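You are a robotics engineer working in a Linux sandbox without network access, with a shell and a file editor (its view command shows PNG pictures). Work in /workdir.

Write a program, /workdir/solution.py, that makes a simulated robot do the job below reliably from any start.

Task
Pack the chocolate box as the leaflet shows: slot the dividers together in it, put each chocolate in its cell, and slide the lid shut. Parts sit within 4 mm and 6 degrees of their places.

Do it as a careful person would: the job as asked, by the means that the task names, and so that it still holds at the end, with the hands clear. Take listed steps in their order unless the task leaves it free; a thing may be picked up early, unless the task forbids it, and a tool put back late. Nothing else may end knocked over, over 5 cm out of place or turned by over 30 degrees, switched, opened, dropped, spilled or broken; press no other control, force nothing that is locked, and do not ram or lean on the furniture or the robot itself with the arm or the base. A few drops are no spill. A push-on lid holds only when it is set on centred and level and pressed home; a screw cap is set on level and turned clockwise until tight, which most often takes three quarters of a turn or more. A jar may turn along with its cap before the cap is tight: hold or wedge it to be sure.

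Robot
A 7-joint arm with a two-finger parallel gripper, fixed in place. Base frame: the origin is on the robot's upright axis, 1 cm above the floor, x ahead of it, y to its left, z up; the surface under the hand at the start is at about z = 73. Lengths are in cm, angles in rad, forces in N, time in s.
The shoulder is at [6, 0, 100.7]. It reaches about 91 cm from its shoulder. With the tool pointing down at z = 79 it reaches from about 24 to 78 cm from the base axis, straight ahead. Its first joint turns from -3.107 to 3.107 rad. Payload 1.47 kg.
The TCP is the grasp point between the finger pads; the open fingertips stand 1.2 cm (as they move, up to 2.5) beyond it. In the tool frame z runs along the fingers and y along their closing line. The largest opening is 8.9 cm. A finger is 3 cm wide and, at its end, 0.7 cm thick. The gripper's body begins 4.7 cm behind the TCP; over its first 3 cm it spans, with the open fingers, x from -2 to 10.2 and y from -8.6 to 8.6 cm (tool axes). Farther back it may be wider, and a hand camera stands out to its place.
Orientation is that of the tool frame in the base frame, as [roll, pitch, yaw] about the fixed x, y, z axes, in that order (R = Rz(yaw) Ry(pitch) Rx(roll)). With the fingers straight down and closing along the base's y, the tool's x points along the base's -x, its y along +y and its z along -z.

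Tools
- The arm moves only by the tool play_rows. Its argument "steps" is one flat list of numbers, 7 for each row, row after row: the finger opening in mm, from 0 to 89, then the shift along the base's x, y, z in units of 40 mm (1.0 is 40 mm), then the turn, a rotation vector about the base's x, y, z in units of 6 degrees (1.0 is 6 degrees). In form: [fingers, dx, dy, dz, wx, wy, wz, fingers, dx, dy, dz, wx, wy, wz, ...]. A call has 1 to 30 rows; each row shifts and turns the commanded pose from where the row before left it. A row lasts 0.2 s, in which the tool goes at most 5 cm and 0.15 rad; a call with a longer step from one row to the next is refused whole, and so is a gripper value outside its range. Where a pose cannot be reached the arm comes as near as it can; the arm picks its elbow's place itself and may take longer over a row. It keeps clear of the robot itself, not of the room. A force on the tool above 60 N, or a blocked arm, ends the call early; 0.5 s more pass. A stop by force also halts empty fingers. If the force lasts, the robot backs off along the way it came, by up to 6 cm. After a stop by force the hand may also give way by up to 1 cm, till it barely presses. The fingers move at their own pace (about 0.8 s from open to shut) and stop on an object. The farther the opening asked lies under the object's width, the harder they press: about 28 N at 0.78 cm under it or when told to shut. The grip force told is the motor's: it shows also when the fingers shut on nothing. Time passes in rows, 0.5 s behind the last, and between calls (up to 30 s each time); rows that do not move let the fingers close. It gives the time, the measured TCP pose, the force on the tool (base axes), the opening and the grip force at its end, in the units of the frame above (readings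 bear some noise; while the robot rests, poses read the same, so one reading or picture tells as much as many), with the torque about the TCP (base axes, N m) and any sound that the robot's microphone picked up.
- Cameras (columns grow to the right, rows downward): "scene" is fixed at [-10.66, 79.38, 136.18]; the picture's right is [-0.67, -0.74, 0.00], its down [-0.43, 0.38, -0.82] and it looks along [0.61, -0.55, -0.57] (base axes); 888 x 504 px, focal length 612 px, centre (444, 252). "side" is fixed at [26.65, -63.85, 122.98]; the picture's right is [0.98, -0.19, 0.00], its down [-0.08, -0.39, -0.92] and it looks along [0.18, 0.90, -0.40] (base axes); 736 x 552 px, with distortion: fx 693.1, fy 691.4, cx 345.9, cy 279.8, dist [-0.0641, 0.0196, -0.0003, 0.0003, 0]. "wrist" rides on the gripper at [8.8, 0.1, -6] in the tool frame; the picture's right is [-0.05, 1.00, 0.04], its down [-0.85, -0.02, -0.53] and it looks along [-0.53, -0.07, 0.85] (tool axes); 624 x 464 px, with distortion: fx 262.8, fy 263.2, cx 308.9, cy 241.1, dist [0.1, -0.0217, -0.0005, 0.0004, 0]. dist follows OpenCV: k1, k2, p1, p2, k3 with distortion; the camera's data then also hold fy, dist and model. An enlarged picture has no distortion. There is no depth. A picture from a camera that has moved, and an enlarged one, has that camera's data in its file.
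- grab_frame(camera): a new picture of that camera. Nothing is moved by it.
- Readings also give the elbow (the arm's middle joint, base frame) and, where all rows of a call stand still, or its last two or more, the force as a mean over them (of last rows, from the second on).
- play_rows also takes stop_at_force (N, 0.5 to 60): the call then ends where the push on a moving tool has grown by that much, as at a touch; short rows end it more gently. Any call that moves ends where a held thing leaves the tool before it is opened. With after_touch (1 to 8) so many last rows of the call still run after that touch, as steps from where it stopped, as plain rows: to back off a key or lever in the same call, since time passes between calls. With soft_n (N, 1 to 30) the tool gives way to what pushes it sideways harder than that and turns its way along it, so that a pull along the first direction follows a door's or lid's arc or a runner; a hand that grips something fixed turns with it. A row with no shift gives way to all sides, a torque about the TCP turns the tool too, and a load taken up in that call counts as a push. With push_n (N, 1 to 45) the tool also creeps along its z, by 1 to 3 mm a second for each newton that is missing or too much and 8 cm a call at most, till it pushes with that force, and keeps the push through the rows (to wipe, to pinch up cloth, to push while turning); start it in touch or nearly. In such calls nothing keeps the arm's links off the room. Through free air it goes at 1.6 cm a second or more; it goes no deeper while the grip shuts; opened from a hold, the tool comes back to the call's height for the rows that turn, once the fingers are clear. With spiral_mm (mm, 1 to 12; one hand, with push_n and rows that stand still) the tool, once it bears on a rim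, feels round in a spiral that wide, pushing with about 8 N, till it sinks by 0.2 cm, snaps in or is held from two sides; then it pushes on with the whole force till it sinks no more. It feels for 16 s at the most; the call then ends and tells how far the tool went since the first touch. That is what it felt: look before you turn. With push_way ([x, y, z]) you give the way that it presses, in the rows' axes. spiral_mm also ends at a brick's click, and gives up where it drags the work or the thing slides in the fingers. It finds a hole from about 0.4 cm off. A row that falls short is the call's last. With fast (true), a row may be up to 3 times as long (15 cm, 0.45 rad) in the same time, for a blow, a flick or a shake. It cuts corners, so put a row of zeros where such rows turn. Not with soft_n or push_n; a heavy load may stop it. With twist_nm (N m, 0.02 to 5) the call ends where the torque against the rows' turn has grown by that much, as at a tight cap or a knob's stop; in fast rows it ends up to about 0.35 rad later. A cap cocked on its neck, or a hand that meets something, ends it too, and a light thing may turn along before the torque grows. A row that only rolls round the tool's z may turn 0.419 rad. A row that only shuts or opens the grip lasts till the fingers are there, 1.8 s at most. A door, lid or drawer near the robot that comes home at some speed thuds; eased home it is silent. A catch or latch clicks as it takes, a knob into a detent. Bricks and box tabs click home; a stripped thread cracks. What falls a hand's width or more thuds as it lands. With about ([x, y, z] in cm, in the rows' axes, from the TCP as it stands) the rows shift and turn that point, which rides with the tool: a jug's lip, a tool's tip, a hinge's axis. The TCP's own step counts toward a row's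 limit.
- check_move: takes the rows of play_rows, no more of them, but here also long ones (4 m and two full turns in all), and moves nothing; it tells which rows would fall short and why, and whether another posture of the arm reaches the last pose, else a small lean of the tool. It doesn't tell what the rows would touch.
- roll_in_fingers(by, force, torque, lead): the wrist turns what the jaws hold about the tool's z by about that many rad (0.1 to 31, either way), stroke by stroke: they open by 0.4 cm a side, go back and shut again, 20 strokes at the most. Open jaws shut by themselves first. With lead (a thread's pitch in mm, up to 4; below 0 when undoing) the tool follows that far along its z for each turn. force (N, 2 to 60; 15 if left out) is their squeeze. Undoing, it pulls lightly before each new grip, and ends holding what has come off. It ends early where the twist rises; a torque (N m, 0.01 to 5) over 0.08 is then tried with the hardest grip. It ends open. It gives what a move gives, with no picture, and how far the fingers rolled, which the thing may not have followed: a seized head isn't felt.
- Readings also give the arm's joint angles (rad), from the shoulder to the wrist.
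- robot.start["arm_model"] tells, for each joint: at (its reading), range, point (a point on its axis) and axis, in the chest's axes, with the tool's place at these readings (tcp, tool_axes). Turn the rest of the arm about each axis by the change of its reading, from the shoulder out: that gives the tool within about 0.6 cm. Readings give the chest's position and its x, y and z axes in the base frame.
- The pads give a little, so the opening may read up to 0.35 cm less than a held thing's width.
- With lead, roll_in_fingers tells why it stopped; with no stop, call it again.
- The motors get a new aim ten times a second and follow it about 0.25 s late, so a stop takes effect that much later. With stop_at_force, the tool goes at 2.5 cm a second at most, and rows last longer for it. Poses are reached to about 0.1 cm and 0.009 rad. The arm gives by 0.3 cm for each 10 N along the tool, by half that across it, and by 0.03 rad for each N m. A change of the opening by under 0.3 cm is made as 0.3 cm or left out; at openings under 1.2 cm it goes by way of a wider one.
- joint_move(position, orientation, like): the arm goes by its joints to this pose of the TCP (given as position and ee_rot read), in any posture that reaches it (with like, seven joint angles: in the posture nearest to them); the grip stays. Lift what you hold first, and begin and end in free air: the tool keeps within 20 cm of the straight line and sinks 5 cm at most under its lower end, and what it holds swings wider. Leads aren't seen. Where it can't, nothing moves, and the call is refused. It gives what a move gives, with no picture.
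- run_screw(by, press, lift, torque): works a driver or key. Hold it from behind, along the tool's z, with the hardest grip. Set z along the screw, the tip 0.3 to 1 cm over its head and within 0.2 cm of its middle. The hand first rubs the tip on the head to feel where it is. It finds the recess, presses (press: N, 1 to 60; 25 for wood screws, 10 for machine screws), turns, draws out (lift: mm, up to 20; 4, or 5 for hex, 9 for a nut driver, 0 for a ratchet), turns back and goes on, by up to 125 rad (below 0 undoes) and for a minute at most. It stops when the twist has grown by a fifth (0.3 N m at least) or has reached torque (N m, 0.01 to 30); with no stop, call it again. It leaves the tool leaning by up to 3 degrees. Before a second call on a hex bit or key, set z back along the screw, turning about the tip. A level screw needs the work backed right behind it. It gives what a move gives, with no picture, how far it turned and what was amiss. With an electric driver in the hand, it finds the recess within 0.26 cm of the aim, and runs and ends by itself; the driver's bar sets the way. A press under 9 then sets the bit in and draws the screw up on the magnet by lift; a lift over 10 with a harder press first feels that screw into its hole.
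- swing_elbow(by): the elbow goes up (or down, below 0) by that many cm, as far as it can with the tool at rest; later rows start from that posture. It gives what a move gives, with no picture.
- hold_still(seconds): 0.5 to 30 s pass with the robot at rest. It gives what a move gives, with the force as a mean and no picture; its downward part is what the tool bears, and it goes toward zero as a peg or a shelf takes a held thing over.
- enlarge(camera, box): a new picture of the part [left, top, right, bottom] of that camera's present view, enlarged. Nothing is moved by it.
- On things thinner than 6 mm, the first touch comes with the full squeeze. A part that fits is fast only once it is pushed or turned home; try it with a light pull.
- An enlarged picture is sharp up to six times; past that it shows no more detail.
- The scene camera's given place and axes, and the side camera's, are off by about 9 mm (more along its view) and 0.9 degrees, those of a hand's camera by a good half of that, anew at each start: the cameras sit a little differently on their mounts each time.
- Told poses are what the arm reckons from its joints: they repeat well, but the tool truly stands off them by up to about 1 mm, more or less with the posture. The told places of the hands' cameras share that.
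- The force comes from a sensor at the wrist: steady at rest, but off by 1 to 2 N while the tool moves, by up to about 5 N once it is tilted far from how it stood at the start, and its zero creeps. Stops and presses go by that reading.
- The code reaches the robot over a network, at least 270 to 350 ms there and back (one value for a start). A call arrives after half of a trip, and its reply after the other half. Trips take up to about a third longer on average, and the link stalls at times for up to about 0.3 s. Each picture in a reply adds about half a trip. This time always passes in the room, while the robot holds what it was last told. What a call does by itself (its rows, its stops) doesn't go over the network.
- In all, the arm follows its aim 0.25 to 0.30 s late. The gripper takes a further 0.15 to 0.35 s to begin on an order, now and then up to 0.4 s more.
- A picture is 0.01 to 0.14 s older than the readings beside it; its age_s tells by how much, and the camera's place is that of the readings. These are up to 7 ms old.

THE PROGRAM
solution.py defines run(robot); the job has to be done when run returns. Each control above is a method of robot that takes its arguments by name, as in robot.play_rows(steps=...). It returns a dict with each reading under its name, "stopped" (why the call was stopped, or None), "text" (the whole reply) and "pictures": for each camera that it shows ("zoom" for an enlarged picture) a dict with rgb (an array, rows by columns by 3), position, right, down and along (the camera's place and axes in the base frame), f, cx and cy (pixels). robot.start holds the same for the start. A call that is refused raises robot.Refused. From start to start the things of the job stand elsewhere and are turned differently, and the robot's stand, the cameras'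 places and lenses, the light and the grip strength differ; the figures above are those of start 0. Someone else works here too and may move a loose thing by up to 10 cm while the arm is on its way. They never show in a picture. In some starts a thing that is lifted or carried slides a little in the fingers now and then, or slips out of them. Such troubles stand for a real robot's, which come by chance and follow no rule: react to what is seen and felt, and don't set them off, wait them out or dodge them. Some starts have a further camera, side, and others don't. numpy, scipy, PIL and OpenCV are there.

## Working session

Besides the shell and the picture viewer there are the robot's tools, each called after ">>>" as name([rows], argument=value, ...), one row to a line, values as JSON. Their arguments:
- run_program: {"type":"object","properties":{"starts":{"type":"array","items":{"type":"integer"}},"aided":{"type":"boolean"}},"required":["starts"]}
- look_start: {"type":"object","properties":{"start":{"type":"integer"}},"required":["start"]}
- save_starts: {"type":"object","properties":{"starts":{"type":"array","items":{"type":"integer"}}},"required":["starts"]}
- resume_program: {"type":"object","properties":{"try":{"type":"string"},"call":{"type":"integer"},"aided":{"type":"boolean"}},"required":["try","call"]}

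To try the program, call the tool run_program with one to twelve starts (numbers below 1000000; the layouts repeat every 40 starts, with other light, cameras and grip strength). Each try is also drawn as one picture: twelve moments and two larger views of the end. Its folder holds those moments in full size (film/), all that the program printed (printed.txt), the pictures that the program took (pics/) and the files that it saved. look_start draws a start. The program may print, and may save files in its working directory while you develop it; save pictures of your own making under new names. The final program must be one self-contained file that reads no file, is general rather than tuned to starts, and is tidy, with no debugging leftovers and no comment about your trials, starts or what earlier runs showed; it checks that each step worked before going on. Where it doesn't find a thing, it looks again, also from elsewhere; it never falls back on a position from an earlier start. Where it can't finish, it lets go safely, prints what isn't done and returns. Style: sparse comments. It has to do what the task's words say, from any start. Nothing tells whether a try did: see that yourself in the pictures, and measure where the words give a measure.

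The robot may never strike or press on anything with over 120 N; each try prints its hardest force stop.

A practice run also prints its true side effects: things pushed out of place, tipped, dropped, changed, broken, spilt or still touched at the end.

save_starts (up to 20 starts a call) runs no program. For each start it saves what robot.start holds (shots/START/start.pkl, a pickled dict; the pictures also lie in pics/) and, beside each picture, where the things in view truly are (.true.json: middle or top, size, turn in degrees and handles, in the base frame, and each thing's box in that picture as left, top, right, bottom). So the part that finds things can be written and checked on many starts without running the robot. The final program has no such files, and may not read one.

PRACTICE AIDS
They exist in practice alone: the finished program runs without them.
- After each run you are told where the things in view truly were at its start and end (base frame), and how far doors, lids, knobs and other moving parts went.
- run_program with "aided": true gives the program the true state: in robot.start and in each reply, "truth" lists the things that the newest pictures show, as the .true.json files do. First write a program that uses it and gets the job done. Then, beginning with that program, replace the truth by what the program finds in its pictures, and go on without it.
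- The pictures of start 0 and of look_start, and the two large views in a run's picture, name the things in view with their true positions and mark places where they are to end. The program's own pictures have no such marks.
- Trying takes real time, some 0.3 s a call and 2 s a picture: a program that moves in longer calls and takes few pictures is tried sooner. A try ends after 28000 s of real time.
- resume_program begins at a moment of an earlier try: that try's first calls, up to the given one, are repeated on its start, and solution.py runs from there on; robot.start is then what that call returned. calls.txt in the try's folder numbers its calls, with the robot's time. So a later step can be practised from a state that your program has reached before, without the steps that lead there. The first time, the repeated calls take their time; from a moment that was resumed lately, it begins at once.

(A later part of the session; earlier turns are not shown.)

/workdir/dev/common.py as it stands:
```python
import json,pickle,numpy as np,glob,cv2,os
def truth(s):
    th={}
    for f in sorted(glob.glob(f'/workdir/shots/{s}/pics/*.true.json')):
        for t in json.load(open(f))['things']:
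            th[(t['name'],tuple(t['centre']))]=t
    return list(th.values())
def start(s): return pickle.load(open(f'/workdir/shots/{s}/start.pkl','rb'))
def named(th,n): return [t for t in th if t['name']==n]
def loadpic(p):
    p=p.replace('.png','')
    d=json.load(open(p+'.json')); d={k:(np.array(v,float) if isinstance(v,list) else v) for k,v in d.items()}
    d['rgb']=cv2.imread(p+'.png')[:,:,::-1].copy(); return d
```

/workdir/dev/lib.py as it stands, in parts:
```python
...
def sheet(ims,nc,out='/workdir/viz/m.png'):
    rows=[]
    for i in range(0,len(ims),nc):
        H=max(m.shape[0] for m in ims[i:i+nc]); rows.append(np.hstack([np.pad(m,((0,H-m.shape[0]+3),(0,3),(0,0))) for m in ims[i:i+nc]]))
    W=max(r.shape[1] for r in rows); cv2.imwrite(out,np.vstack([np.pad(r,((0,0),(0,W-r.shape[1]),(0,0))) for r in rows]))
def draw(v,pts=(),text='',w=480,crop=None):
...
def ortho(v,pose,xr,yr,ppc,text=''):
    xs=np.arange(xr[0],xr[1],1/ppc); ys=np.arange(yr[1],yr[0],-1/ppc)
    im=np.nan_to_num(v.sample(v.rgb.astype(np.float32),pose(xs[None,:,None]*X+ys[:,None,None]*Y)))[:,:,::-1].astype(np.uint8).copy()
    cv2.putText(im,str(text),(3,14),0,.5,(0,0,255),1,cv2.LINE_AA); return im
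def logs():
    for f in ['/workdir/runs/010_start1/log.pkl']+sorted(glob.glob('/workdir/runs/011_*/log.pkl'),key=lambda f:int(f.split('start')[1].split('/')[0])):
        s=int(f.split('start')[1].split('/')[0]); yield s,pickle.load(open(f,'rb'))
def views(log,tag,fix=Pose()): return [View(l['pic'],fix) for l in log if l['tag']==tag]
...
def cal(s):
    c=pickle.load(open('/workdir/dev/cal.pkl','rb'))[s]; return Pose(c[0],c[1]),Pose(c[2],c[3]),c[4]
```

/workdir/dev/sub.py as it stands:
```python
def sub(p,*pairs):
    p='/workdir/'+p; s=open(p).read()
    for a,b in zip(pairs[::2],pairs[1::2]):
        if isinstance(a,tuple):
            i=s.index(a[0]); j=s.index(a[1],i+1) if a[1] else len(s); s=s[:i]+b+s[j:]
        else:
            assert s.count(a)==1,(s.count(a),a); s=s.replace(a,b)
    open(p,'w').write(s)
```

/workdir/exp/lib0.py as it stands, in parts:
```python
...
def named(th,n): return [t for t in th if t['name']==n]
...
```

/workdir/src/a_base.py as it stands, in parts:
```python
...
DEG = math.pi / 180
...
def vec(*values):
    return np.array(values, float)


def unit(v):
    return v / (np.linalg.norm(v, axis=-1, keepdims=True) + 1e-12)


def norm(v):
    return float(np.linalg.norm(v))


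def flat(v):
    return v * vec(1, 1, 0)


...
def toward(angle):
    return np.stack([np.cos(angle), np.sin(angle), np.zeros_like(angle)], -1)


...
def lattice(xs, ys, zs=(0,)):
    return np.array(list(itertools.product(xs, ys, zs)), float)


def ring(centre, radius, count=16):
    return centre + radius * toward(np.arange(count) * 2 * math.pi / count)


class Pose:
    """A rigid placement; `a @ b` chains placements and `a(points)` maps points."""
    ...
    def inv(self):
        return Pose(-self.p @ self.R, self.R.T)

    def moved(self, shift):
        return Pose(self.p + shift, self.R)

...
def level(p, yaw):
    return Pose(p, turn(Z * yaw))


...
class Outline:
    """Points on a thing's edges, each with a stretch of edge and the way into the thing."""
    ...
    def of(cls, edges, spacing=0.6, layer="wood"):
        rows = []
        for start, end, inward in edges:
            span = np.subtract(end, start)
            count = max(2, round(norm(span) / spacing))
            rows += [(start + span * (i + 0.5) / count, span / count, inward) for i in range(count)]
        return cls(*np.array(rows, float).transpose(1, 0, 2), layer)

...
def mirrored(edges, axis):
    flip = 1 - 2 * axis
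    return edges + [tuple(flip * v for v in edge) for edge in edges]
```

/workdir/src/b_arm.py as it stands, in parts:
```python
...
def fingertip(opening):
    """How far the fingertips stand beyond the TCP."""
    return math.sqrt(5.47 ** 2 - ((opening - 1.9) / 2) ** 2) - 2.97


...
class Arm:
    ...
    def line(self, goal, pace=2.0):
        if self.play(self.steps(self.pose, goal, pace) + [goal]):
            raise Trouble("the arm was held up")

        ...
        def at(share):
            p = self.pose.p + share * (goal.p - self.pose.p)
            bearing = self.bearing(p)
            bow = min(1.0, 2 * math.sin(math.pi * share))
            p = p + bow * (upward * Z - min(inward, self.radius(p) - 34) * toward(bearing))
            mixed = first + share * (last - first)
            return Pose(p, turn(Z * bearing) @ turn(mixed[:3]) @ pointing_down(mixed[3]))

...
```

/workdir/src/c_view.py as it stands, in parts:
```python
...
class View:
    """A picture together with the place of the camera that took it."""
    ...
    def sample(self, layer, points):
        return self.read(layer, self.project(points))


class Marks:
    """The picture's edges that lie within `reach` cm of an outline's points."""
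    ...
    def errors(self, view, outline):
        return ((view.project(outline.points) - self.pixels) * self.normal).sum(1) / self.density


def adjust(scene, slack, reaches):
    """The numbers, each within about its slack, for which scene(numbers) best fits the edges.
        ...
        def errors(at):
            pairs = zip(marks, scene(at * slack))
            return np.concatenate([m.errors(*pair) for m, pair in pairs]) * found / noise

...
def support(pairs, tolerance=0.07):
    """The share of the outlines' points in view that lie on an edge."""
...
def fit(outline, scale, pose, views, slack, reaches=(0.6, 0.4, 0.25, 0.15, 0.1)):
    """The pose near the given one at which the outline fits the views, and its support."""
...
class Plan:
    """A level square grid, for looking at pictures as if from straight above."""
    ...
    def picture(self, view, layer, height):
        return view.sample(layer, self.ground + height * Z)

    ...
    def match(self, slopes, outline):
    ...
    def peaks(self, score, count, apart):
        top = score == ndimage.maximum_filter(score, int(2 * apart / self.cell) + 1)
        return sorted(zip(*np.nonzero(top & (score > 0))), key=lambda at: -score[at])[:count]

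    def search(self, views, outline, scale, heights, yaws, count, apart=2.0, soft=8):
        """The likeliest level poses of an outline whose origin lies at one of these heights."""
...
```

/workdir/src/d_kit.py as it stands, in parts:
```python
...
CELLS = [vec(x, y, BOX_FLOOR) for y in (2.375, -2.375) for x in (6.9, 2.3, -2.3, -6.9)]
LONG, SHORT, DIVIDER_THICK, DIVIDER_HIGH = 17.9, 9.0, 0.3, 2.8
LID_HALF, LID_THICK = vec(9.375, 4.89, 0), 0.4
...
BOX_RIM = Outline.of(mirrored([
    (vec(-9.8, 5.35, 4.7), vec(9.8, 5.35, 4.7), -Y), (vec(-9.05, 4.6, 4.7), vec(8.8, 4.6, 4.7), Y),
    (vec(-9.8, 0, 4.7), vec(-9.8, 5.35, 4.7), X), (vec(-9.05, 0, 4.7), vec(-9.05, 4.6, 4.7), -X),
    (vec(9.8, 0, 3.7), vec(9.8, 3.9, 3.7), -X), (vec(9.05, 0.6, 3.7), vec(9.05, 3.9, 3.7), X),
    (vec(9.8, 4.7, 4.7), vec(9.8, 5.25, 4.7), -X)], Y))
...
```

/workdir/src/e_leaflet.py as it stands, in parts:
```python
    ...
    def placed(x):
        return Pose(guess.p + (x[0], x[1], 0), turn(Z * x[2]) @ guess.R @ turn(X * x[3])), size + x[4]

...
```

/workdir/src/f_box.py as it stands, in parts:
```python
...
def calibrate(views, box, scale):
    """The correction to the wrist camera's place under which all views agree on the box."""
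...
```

```bash
cd /workdir/dev && cat > t_cal.py <<'E'
from lib import *
out={}
def fingers(o):
    t=fingertip(o); h=o/2
    return [Outline.of([e],0.2,'ink') for e in mirrored([(vec(1.41,h+.25,t-.12),vec(1.41,h+.65,t-.12),-X),(vec(1.5,h+.7,t-.4),vec(1.5,h+.7,t-1.2),-Y),(vec(-1.5,h,t-.6),vec(-1.5,h,t-2.5),Y),(vec(-1.1,h,t-.1),vec(1.1,h,t-.1),Y)],Y)]
for s,log in logs():
    T=named(truth(s),'chocolate box')[0]; sc=T['size'][0]/19.6; b=level(vec(*T['centre'])-Z*2.35*sc,T['yaw']*DEG)
    fix,b,sc,q=calibrate(views(log,'box')+views(log,'survey')+views(log,'finger')[:1],b,sc); out[s]=(fix.p,fix.R,b.p,b.R,sc)
    print(s,'%.2f %.2f'%(q,sc*19.6-T['size'][0]),(b.p+Z*2.35*sc-T['centre']).round(2),end=' ')
    for sel in(lambda l:l['tag']=='survey',lambda l:l['tag']=='finger' and 2<l['opening']<4):
        E=[[] for i in range(8)]
        for l in filter(sel,log):
            v=View(l['pic'],fix)
            for e,o in zip(E,fingers(l['opening'])):
                o=o.at(Pose(l['p'],l['R'])); m=Marks(v,o,.35); e+=list(m.errors(v,o)[m.found])
        print(' '.join('%5.2f'%np.median(e) if e else '  -  ' for e in E),end='  | ')
    print()
pickle.dump(out,open('cal.pkl','wb'))
E
python t_cal.py
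```

```text
1 0.97 -0.01 [-0.07  0.03 -0.03] -0.03  0.06 -0.02 -0.12 -0.02  0.06 -0.03 -0.09  |  0.02 -0.00  0.02  0.01  0.02  0.03   -   -0.20  | 
2 0.95 -0.04 [-0.02  0.   -0.07]  0.00  0.01  0.02 -0.02  0.03  0.11 -0.08 -0.11  |  0.05  0.03 -0.02 -0.02  0.05  0.03   -   -0.21  | 
4 0.94 -0.06 [-0.05 -0.   -0.11]  0.03  0.05 -0.04 -0.05  0.04  0.07 -0.04 -0.04  |  0.06  0.02 -0.01 -0.00  0.06  0.05   -   -0.23  | 
5 0.92 -0.10 [-0.04  0.03 -0.05]  0.01  0.05 -0.04 -0.06 -0.00  0.08 -0.06 -0.09  |  0.02 -0.01  0.02  0.02  0.04  0.04   -   -0.03  | 
18 0.90 -0.02 [ 0.02 -0.03 -0.09]  0.09  0.06 -0.04 -0.00  0.08  0.06 -0.03  0.00  |  0.11  0.08 -0.07 -0.05  0.11 -0.05   -    0.08  | 
20 0.93 -0.03 [ 0.   -0.06  0.08] -0.08  0.10 -0.08 -0.18 -0.09 -0.02  0.05 -0.05  | -0.03  0.06 -0.04 -0.07 -0.03 -0.02   -   -0.17  | 
21 0.87 -0.06 [ 0.02 -0.07 -0.04] -0.02  0.05 -0.03 -0.08 -0.06  0.04 -0.02 -0.10  |  0.01  0.02 -0.01 -0.02  0.01  0.04  0.07 -0.03  | 
26 0.96 -0.06 [-0.11 -0.06  0.01] -0.06 -0.01  0.02 -0.04 -0.06  0.07 -0.05 -0.14  | -0.03  0.01   -   -0.02 -0.03  0.04   -   -0.23  | 
29 0.91 -0.08 [-0.02  0.06  0.05]  0.01  0.09 -0.06 -0.10  0.01  0.06 -0.03 -0.06  |  0.02  0.05 -0.03 -0.04  0.00 -0.01 -0.22  0.01  | 
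31 0.91 -0.06 [ 0.02 -0.01 -0.04]  0.03  0.05 -0.03 -0.04  0.05  0.07 -0.02 -0.03  |  0.06  0.05 -0.29 -0.18  0.04  0.02  0.20 -0.17  | 
36 0.77 -0.04 [ 0.04  0.13 -0.02]  0.02  0.05  0.00 -0.02  0.05  0.08 -0.05 -0.05  |  0.17 -0.01  0.04  0.03  0.08  0.25  0.29 -0.12  | 
39 0.95 -0.05 [ 0.01 -0.03 -0.07]  0.04  0.01  0.03  0.02  0.06  0.14 -0.11 -0.10  |  0.06 -0.00  0.02  0.02  0.07  0.05   -   -0.21  | 
```

```bash
cd /workdir/dev && python - <<'E'
from lib import *
L=[(s,[l for l in log if l['tag'] in('box','survey')]) for s,log in logs()]
for w in([2,-1,-.4],[2,-1,0],[2,-1.4,0],[2,-1.4,-.3],[2,-1,-.8],[2,-1.7,-.3]):
    o=[]
    for s,log in L:
        fix,b,sc=cal(s); V=views(log,'box')+views(log,'survey')
        for v in V: v.wood=v.colour@np.float32(w)
        fix,b,sc,q=calibrate(V,b,sc); o.append(support([(v.placed(v.pose@fix),BOX_RIM.at(b,sc)) for v in V[:5]],.045))
    print(w,np.round(o,2))
ims=[]
for s,log in logs():
    fix,b,sc=cal(s); ims+=[draw(views(log,'div',fix)[s%3],[],s,480)]
sheet(ims,4)
E
```

```text
[2, -1, -0.4] [0.91 0.98 0.93 0.86 0.76 0.88 0.96 0.94 0.95 0.98 0.71 0.92]
[2, -1, 0] [0.89 0.92 0.96 0.81 0.8  0.81 0.96 0.94 0.94 0.95 0.66 0.9 ]
[2, -1.4, 0] [0.92 0.98 0.94 0.86 0.77 0.88 0.96 0.94 0.96 0.98 0.72 0.92]
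[2, -1.4, -0.3] [0.9  0.92 0.85 0.83 0.78 0.83 0.8  0.84 0.86 0.94 0.69 0.93]
[2, -1, -0.8] [0.85 0.86 0.73 0.74 0.78 0.78 0.78 0.77 0.8  0.82 0.63 0.86]
[2, -1.7, -0.3] [0.75 0.65 0.51 0.62 0.62 0.66 0.71 0.58 0.6  0.64 0.63 0.69]
```

View /workdir/viz/m.png

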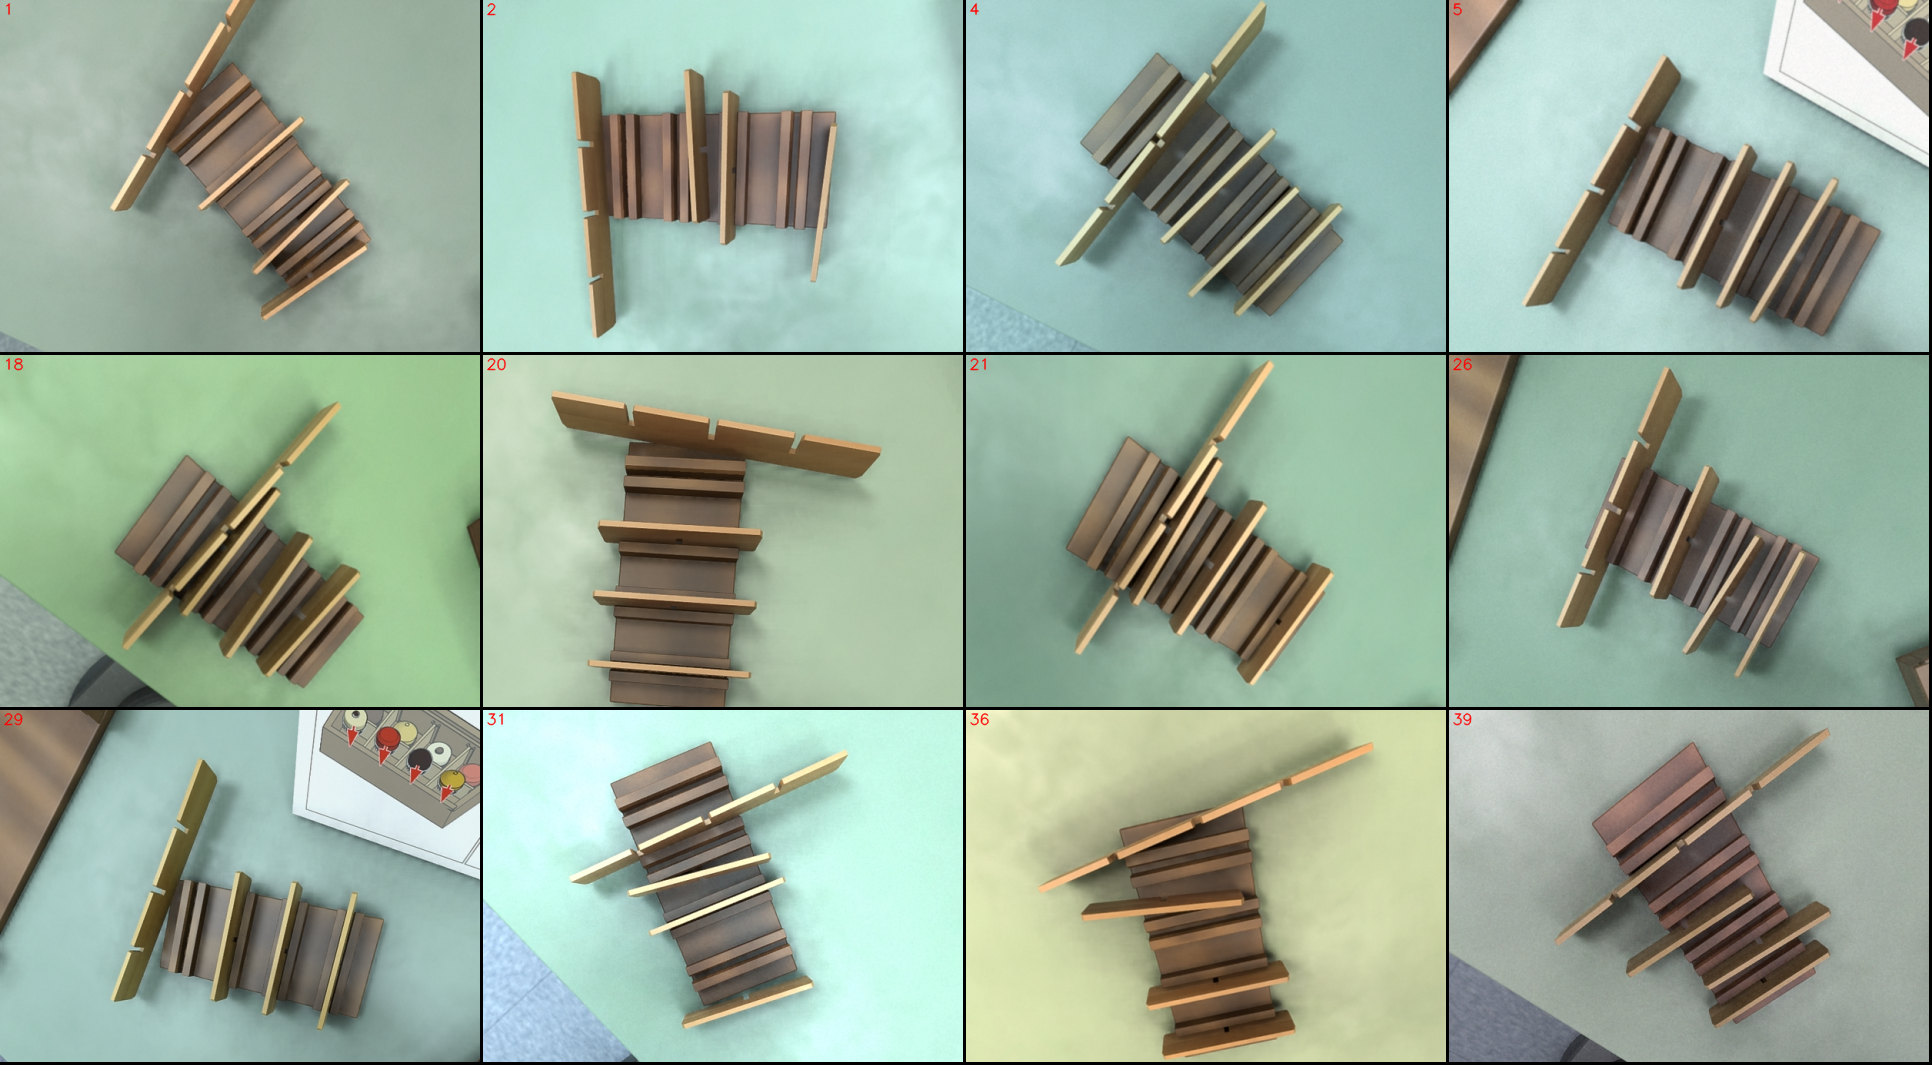

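```bash
cd /workdir && cat > src/g_dividers.py <<'E'
# ---------------------------------------------------------------- finding dividers
# A divider's frame lies in the middle of its top edge, with x along it and z up.

def divider_top(length, sides=True, ends=True):
    stops = [-length / 2, length / 2]
    if length == LONG:
        stops = sorted(stops + [x + side for x in SLOTS for side in (-0.2, 0.2)])
    edges, half = [], DIVIDER_THICK / 2
    for start, end in zip(stops[::2], stops[1::2]):
        if sides:
            edges += [(vec(start + 0.1, half, 0), vec(end - 0.1, half, 0), -Y)]
        if ends:
            edges += [(vec(x, 0, 0), vec(x, 0.1, 0), way) for x, way in ((start, X), (end, -X))]
    return Outline.of(mirrored(edges, Y), 0.4)


def fit_divider(views, length, scale, pose, heave=0.3):
    """A standing divider's pose and support; `heave` is how far its height may be off."""
    slack = 0.2, 0.2, heave, 0, heave / 6, 0.03
    pose, _ = fit(divider_top(length, ends=False), scale, pose, views, slack, (0.25, 0.2, 0.15))
    pose, ends = fit(divider_top(length, sides=False), scale, pose, views, (1, 0, 0, 0, 0, 0), (0.8, 0.5, 0.3))
    pose, whole = fit(divider_top(length), scale, pose, views, slack, (0.2, 0.15, 0.1))
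    return pose, whole * (0.5 + 0.5 * ends) * min(1.0, 1.5 * shine(views, pose, length * scale))


def shine(views, pose, length):
    """How bright a divider's top edge is, against the brightest wood close by."""
    along = np.linspace(-0.47, 0.47, 24) * length
    shares = []
    for view in views:
        wood = view.sample(view.wood, pose(lattice(along, np.linspace(-1.5, 1.5, 21)))).reshape(24, 21)
        wood = wood[np.isfinite(wood).all(1)]
        if len(wood) > 5:
            low, high = np.percentile(wood, (10, 96))
            shares.append((np.percentile(wood[:, 10], 25) - low) / (high - low + 20))
    return min(shares, default=0.0)


def dividers_in(views, centre, radius, table, scale, lengths):
    """Pairs of length and pose of the dividers that stand within the radius."""
    plan, found = Plan(centre, radius, 0.12), []
    heights = table + scale * (DIVIDER_HIGH + vec(0, 0.6, 1.5))

    def taken(pose):
        return any((abs(other.inv()(pose.p)) < (size * scale / 2 + 2, 0.3, 9)).all() for size, other in found)

    for length in sorted(set(lengths), reverse=True):
        yaws = np.arange(0, 180, 27 / length) * DEG
        fits = []
        for guess in plan.search(views, divider_top(length), scale, heights, yaws, 60, 0.3):
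            if not taken(guess) and len(fits) < 6 * lengths.count(length) + 4:
                fits.append(fit_divider(views, length, scale, guess))
        for pose, score in sorted(fits, key=lambda pair: -pair[1]):
            wanted = sum(size == length for size, _ in found) < lengths.count(length)
            if DEBUG and not taken(pose): print('%.2f'%score,end='* ' if wanted and score>.5 else ' ')
            if wanted and score > 0.5 and not taken(pose):
                found.append((length, pose))
    return found


def clutter(views, centre, table, known):
    """Places with many wooden edges, apart from the known ones, the busiest first."""
    plan, busy = Plan(centre, 65, 0.25), 0
    for view in views:
        r, g, _ = np.moveaxis(view.colour, 2, 0)
        warmth = (r - g) / (r + g + 20)
        edges = np.hypot(*np.gradient(view.wood))
        layer = np.float32((warmth > np.median(warmth) + 0.05) * edges / (edges + 10))
        busy = np.maximum(busy, cv2.GaussianBlur(np.nan_to_num(plan.picture(view, layer, table + 2)), (0, 0), 12))
    for point, radius in known:
        busy[np.linalg.norm(plan.ground - flat(point), axis=2) < radius] = 0
    return [plan.ground[at] + (table + 3) * Z for at in plan.peaks(busy, 4, 12)]


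E
cat > src/h_sweets.py <<'E'
# ---------------------------------------------------------------- finding chocolates
# A chocolate's frame lies in the middle of its foot. Profiles list radius and height.

CUP = [(1.2, 0), (1.46, 1.1)]
PROFILES = {"dark": [(1.4, 1.55), (1.25, 2.0), (0.9, 2.35), (0.4, 2.56)],
            "gold": [(1.4, 1.75), (0.1, 2.9)],
            "white": [(1.4, 1.8), (1.25, 2.05)],
            "red": [(1.4, 1.85), (1.05, 2.3)]}


def silhouette(kind, scale, pose, view):
    radii, heights = scale * np.array(CUP + PROFILES[kind]).T
    sight = unit(pose(1.3 * Z) - view.pose.p)
    across = unit(np.cross(sight, view.pose.y))
    outward = ring(0, 1, 28)[:, :2] @ (across, np.cross(sight, across))
    rise = outward @ pose.z
    sideways = outward - rise[:, None] * pose.z
    widest = (np.linalg.norm(sideways, axis=1)[:, None] * radii + rise[:, None] * heights).argmax(1)
    points = pose.p + radii[widest, None] * unit(sideways) + heights[widest, None] * pose.z
    return Outline(points, 0.25 * np.cross(outward, sight), -outward, "colour")


def kind_at(views, middle):
    """The kind of chocolate whose colour the views show at this point, if any."""
    spots = np.vstack([ring(middle, radius) for radius in (0.5, 0.7, 0.9)])
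    colours = np.vstack([view.sample(view.colour, spots) for view in views])
    colours = colours[np.isfinite(colours).all(1)]
    if len(colours) < 20:
        return None
    r, g, b = np.median(colours, 0)
    if DEBUG>1: print(int(r),int(g),int(b),end=' ')
    if r > 1.6 * g and r > 100:
        return "red"
    if g > 1.5 * b and r > 0.85 * g and g > 70:
        return "gold"
    if min(r, g) > 135 and r > 0.85 * g:
        return "white"
    return "dark" if max(r, g, b) < 125 else None


def fit_chocolate(views, kind, scale, pose, heave=0.0):
    def scene(x):
        return [(view, silhouette(kind, scale, pose.moved(x), view)) for view in views]

    best = adjust(scene, (0.5, 0.5, heave), (0.45, 0.3, 0.2, 0.15))
    return pose.moved(best), support(scene(best), 0.11)


def chocolates_in(views, centre, radius, scale, heave=0.0):
    """Pairs of kind and pose of the chocolates that stand round the centre, at its height."""
    plan, grain = Plan(centre, radius + 2, 0.16), 0
    for view in views:
        colour = cv2.GaussianBlur(plan.picture(view, view.colour, centre[2] + 1.3 * scale), (0, 0), 1.0)
        dy, dx = np.gradient(colour, axis=(0, 1))
        xx, xy, yy = (dx * dx).sum(2), (dx * dy).sum(2), (dy * dy).sum(2)
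        grain = grain + np.nan_to_num(np.dstack([xx - yy, 2 * xy]) / (xx + yy + 25)[..., None])
    angles = np.arange(60) * 6 * DEG
    circle = Outline(1.45 * scale * toward(angles), None, toward(2 * angles))
    found = []
    for at in plan.peaks(plan.match(np.float32(grain), circle), 24, 1.5):
        pose = Pose(plan.ground[at] + centre[2] * Z)
        kind = kind_at(views, pose(1.9 * scale * Z))
        if kind and norm(pose.p - centre) < 1.5 * radius:
            pose, score = fit_chocolate(views, kind, scale, pose, heave)
            if DEBUG>1: print(kind,'%.2f'%score,end=' | ')
            if score > 0.7 and all(norm(pose.p - other.p) > 2 for _, other in found):
                found.append((kind, pose))
    return found


E
echo "DEBUG = 0" > src/a_debug.py
cd dev; python - <<'E'
from sub import sub
sub('src/d_kit.py','LONG, SHORT,','SLOTS = 4.6, 0.0, -4.6\nLONG, SHORT,')
E
cat > t_div.py <<'E'
import lib
from lib import *
lib.DEBUG=1
for s,log in logs():
    fix,b,sc=cal(s); th=truth(s); D=named(th,'long divider')+named(th,'short divider'); C=np.array([t['centre'] for t in D])
    t=time.time(); F=dividers_in(views(log,'div',fix),C.mean(0),15,b.p[2],sc,[LONG,SHORT,SHORT,SHORT]); print()
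    print(s,'%.1fs'%(time.time()-t),[ (min((p(-1.4*sc*Z)-C),key=norm).round(1).tolist(),round(p.tilt/DEG,1)) for l,p in F])
E
python t_div.py
```

```text
0.68* 0.69* 0.69* 0.69* 0.08 0.06 0.06 0.06 0.06 0.05 0.03 0.03 0.02 0.02 0.02 0.01 0.00 0.00 0.00 -0.01 
1 4.0s [([-0.1, -0.1, 0.1], 0.1), ([0.0, 0.0, 0.1], 0.1), ([-0.2, -0.0, 0.1], 0.1), ([0.2, 0.1, 0.1], 0.2)]
0.70* 0.69* 0.69* 0.69* 0.07 0.06 0.05 0.05 0.05 0.04 0.02 0.02 0.01 0.01 0.01 0.01 0.01 0.01 0.00 0.00 -0.01 
2 4.1s [([-0.0, 0.0, 0.0], 0.1), ([-0.1, 0.0, 0.0], 0.0), ([0.2, -0.0, 0.0], 0.0), ([-0.1, 0.1, 0.0], 0.0)]
0.72* 0.05 0.69* 0.69* 0.66* 0.06 0.03 0.03 0.03 0.03 0.02 0.02 0.02 0.02 0.02 0.01 0.01 0.01 0.01 0.00 0.00 0.00 
4 3.9s [([3.4, 2.9, 0.0], 0.1), ([-0.1, -0.1, 0.0], 0.2), ([0.2, 0.1, 0.0], 0.0), ([0.2, 0.1, 0.0], 0.1)]
0.79* 0.69* 0.69* 0.67* 0.25 0.24 0.21 0.19 0.18 0.17 0.16 0.15 0.15 0.09 0.04 0.03 0.03 0.03 0.02 
5 4.0s [([-0.0, -0.0, -0.0], 0.4), ([-0.1, -0.1, -0.0], 0.2), ([-0.0, -0.1, 0.0], 0.2), ([-0.0, -0.1, 0.0], 0.2)]
0.70* 0.69* 0.67* 0.51* 0.14 0.06 0.04 0.03 0.03 0.03 0.03 0.02 0.02 0.01 0.01 0.01 0.01 0.01 0.01 0.00 0.00 0.00 
18 4.0s [([0.1, -0.0, -0.2], 0.2), ([0.0, -0.1, -0.1], 0.2), ([0.0, -0.1, -0.1], 0.2), ([0.1, 0.1, -0.2], 0.1)]
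0.71* 0.69* 0.69* 0.69* 0.05 0.03 0.01 0.01 0.01 
20 4.1s [([-0.0, 0.0, 0.0], 0.0), ([-0.1, -0.1, 0.1], 0.3), ([-0.1, -0.1, 0.1], 0.3), ([0.2, 0.0, 0.1], 0.3)]
0.73* 0.01 0.69* 0.69* 0.69* 0.08 0.07 0.05 0.04 0.04 0.03 0.03 0.01 0.01 0.01 0.01 0.00 0.00 0.00 0.00 0.00 0.00 0.00 -0.00 
21 4.0s [([2.7, 3.5, -0.0], 0.1), ([-0.1, -0.2, -0.0], 0.1), ([0.1, 0.0, -0.0], 0.1), ([-0.0, -0.2, -0.0], 0.1)]
0.72* 0.37 0.35 0.01 0.00 0.77* 0.69* 0.69* 0.60 0.26 0.25 0.10 0.10 0.09 0.09 0.07 0.07 0.06 0.02 0.02 0.01 0.01 0.01 0.01 
26 4.0s [([4.7, 7.4, 0.1], 0.3), ([-2.4, -3.6, 0.1], 0.2), ([-0.2, -0.2, 0.1], 0.1), ([-0.2, -0.2, 0.1], 0.2)]
0.69* 0.69* 0.69* 0.69* 0.16 0.15 0.14 0.14 0.14 0.14 0.14 0.13 0.13 0.13 0.09 0.07 0.07 0.05 0.03 0.03 0.01 
29 3.9s [([-0.1, 0.0, 0.0], 0.2), ([0.0, 0.2, 0.1], 0.2), ([-0.0, -0.1, 0.1], 0.2), ([-0.1, -0.1, 0.1], 0.3)]
0.92* 0.82* 0.69* 0.67* 0.02 0.02 0.01 0.01 
31 3.8s [([0.1, -0.0, -0.1], 0.2), ([0.1, -0.0, -0.1], 0.3), ([0.0, 0.0, -0.1], 0.1), ([0.0, -0.1, -0.0], 0.2)]
0.66* 0.69* 0.68* 0.58* 0.13 0.09 0.08 0.06 0.06 0.04 0.03 0.03 0.01 
36 3.9s [([-0.1, 0.1, 0.1], 0.2), ([0.1, 0.0, 0.1], 0.5), ([-0.0, 0.1, 0.1], 0.3), ([0.5, 0.1, 0.2], 0.2)]
0.66* 0.69* 0.69* 0.69* 0.05 0.05 0.05 0.04 0.04 0.04 0.04 0.03 0.03 0.02 0.02 0.02 0.01 0.01 0.01 0.01 
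39 3.8s [([-0.0, 0.0, 0.0], 0.1), ([-0.2, 0.0, -0.0], 0.1), ([-0.1, 0.0, -0.0], 0.1), ([0.2, 0.1, -0.0], 0.2)]
```

```bash
cd /workdir/dev && python - <<'E'
from lib import *
ims=[]
for s,log in logs():
    if s not in(2,20,29): continue
    fix,b,sc=cal(s); th=truth(s); V=views(log,'div',fix)
    for t,L in((named(th,'long divider')[0],LONG),(named(th,'short divider')[1],SHORT)):
        p=level(t['centre']+1.4*sc*Z,t['yaw']*DEG); p,_=fit(divider_top(L,ends=False),sc,p,V,(0,.2,.2,0,.02,.03),(.2,.15,.1))
        for v in V[:2]:
            im=ortho(v,Pose(p.p,p.R*sc),(-9.6,9.6),(-.6,.6),100,s)
            for x in(-L/2,L/2,-4.8,-4.4,-.2,.2,4.4,4.8)[:8 if L==LONG else 2]: cv2.line(im,(int(x*100+960),0),(int(x*100+960),30),(255,0,0))
            ims.append(im)
sheet(ims[:10],1)
E
```

```text
(no output)
```

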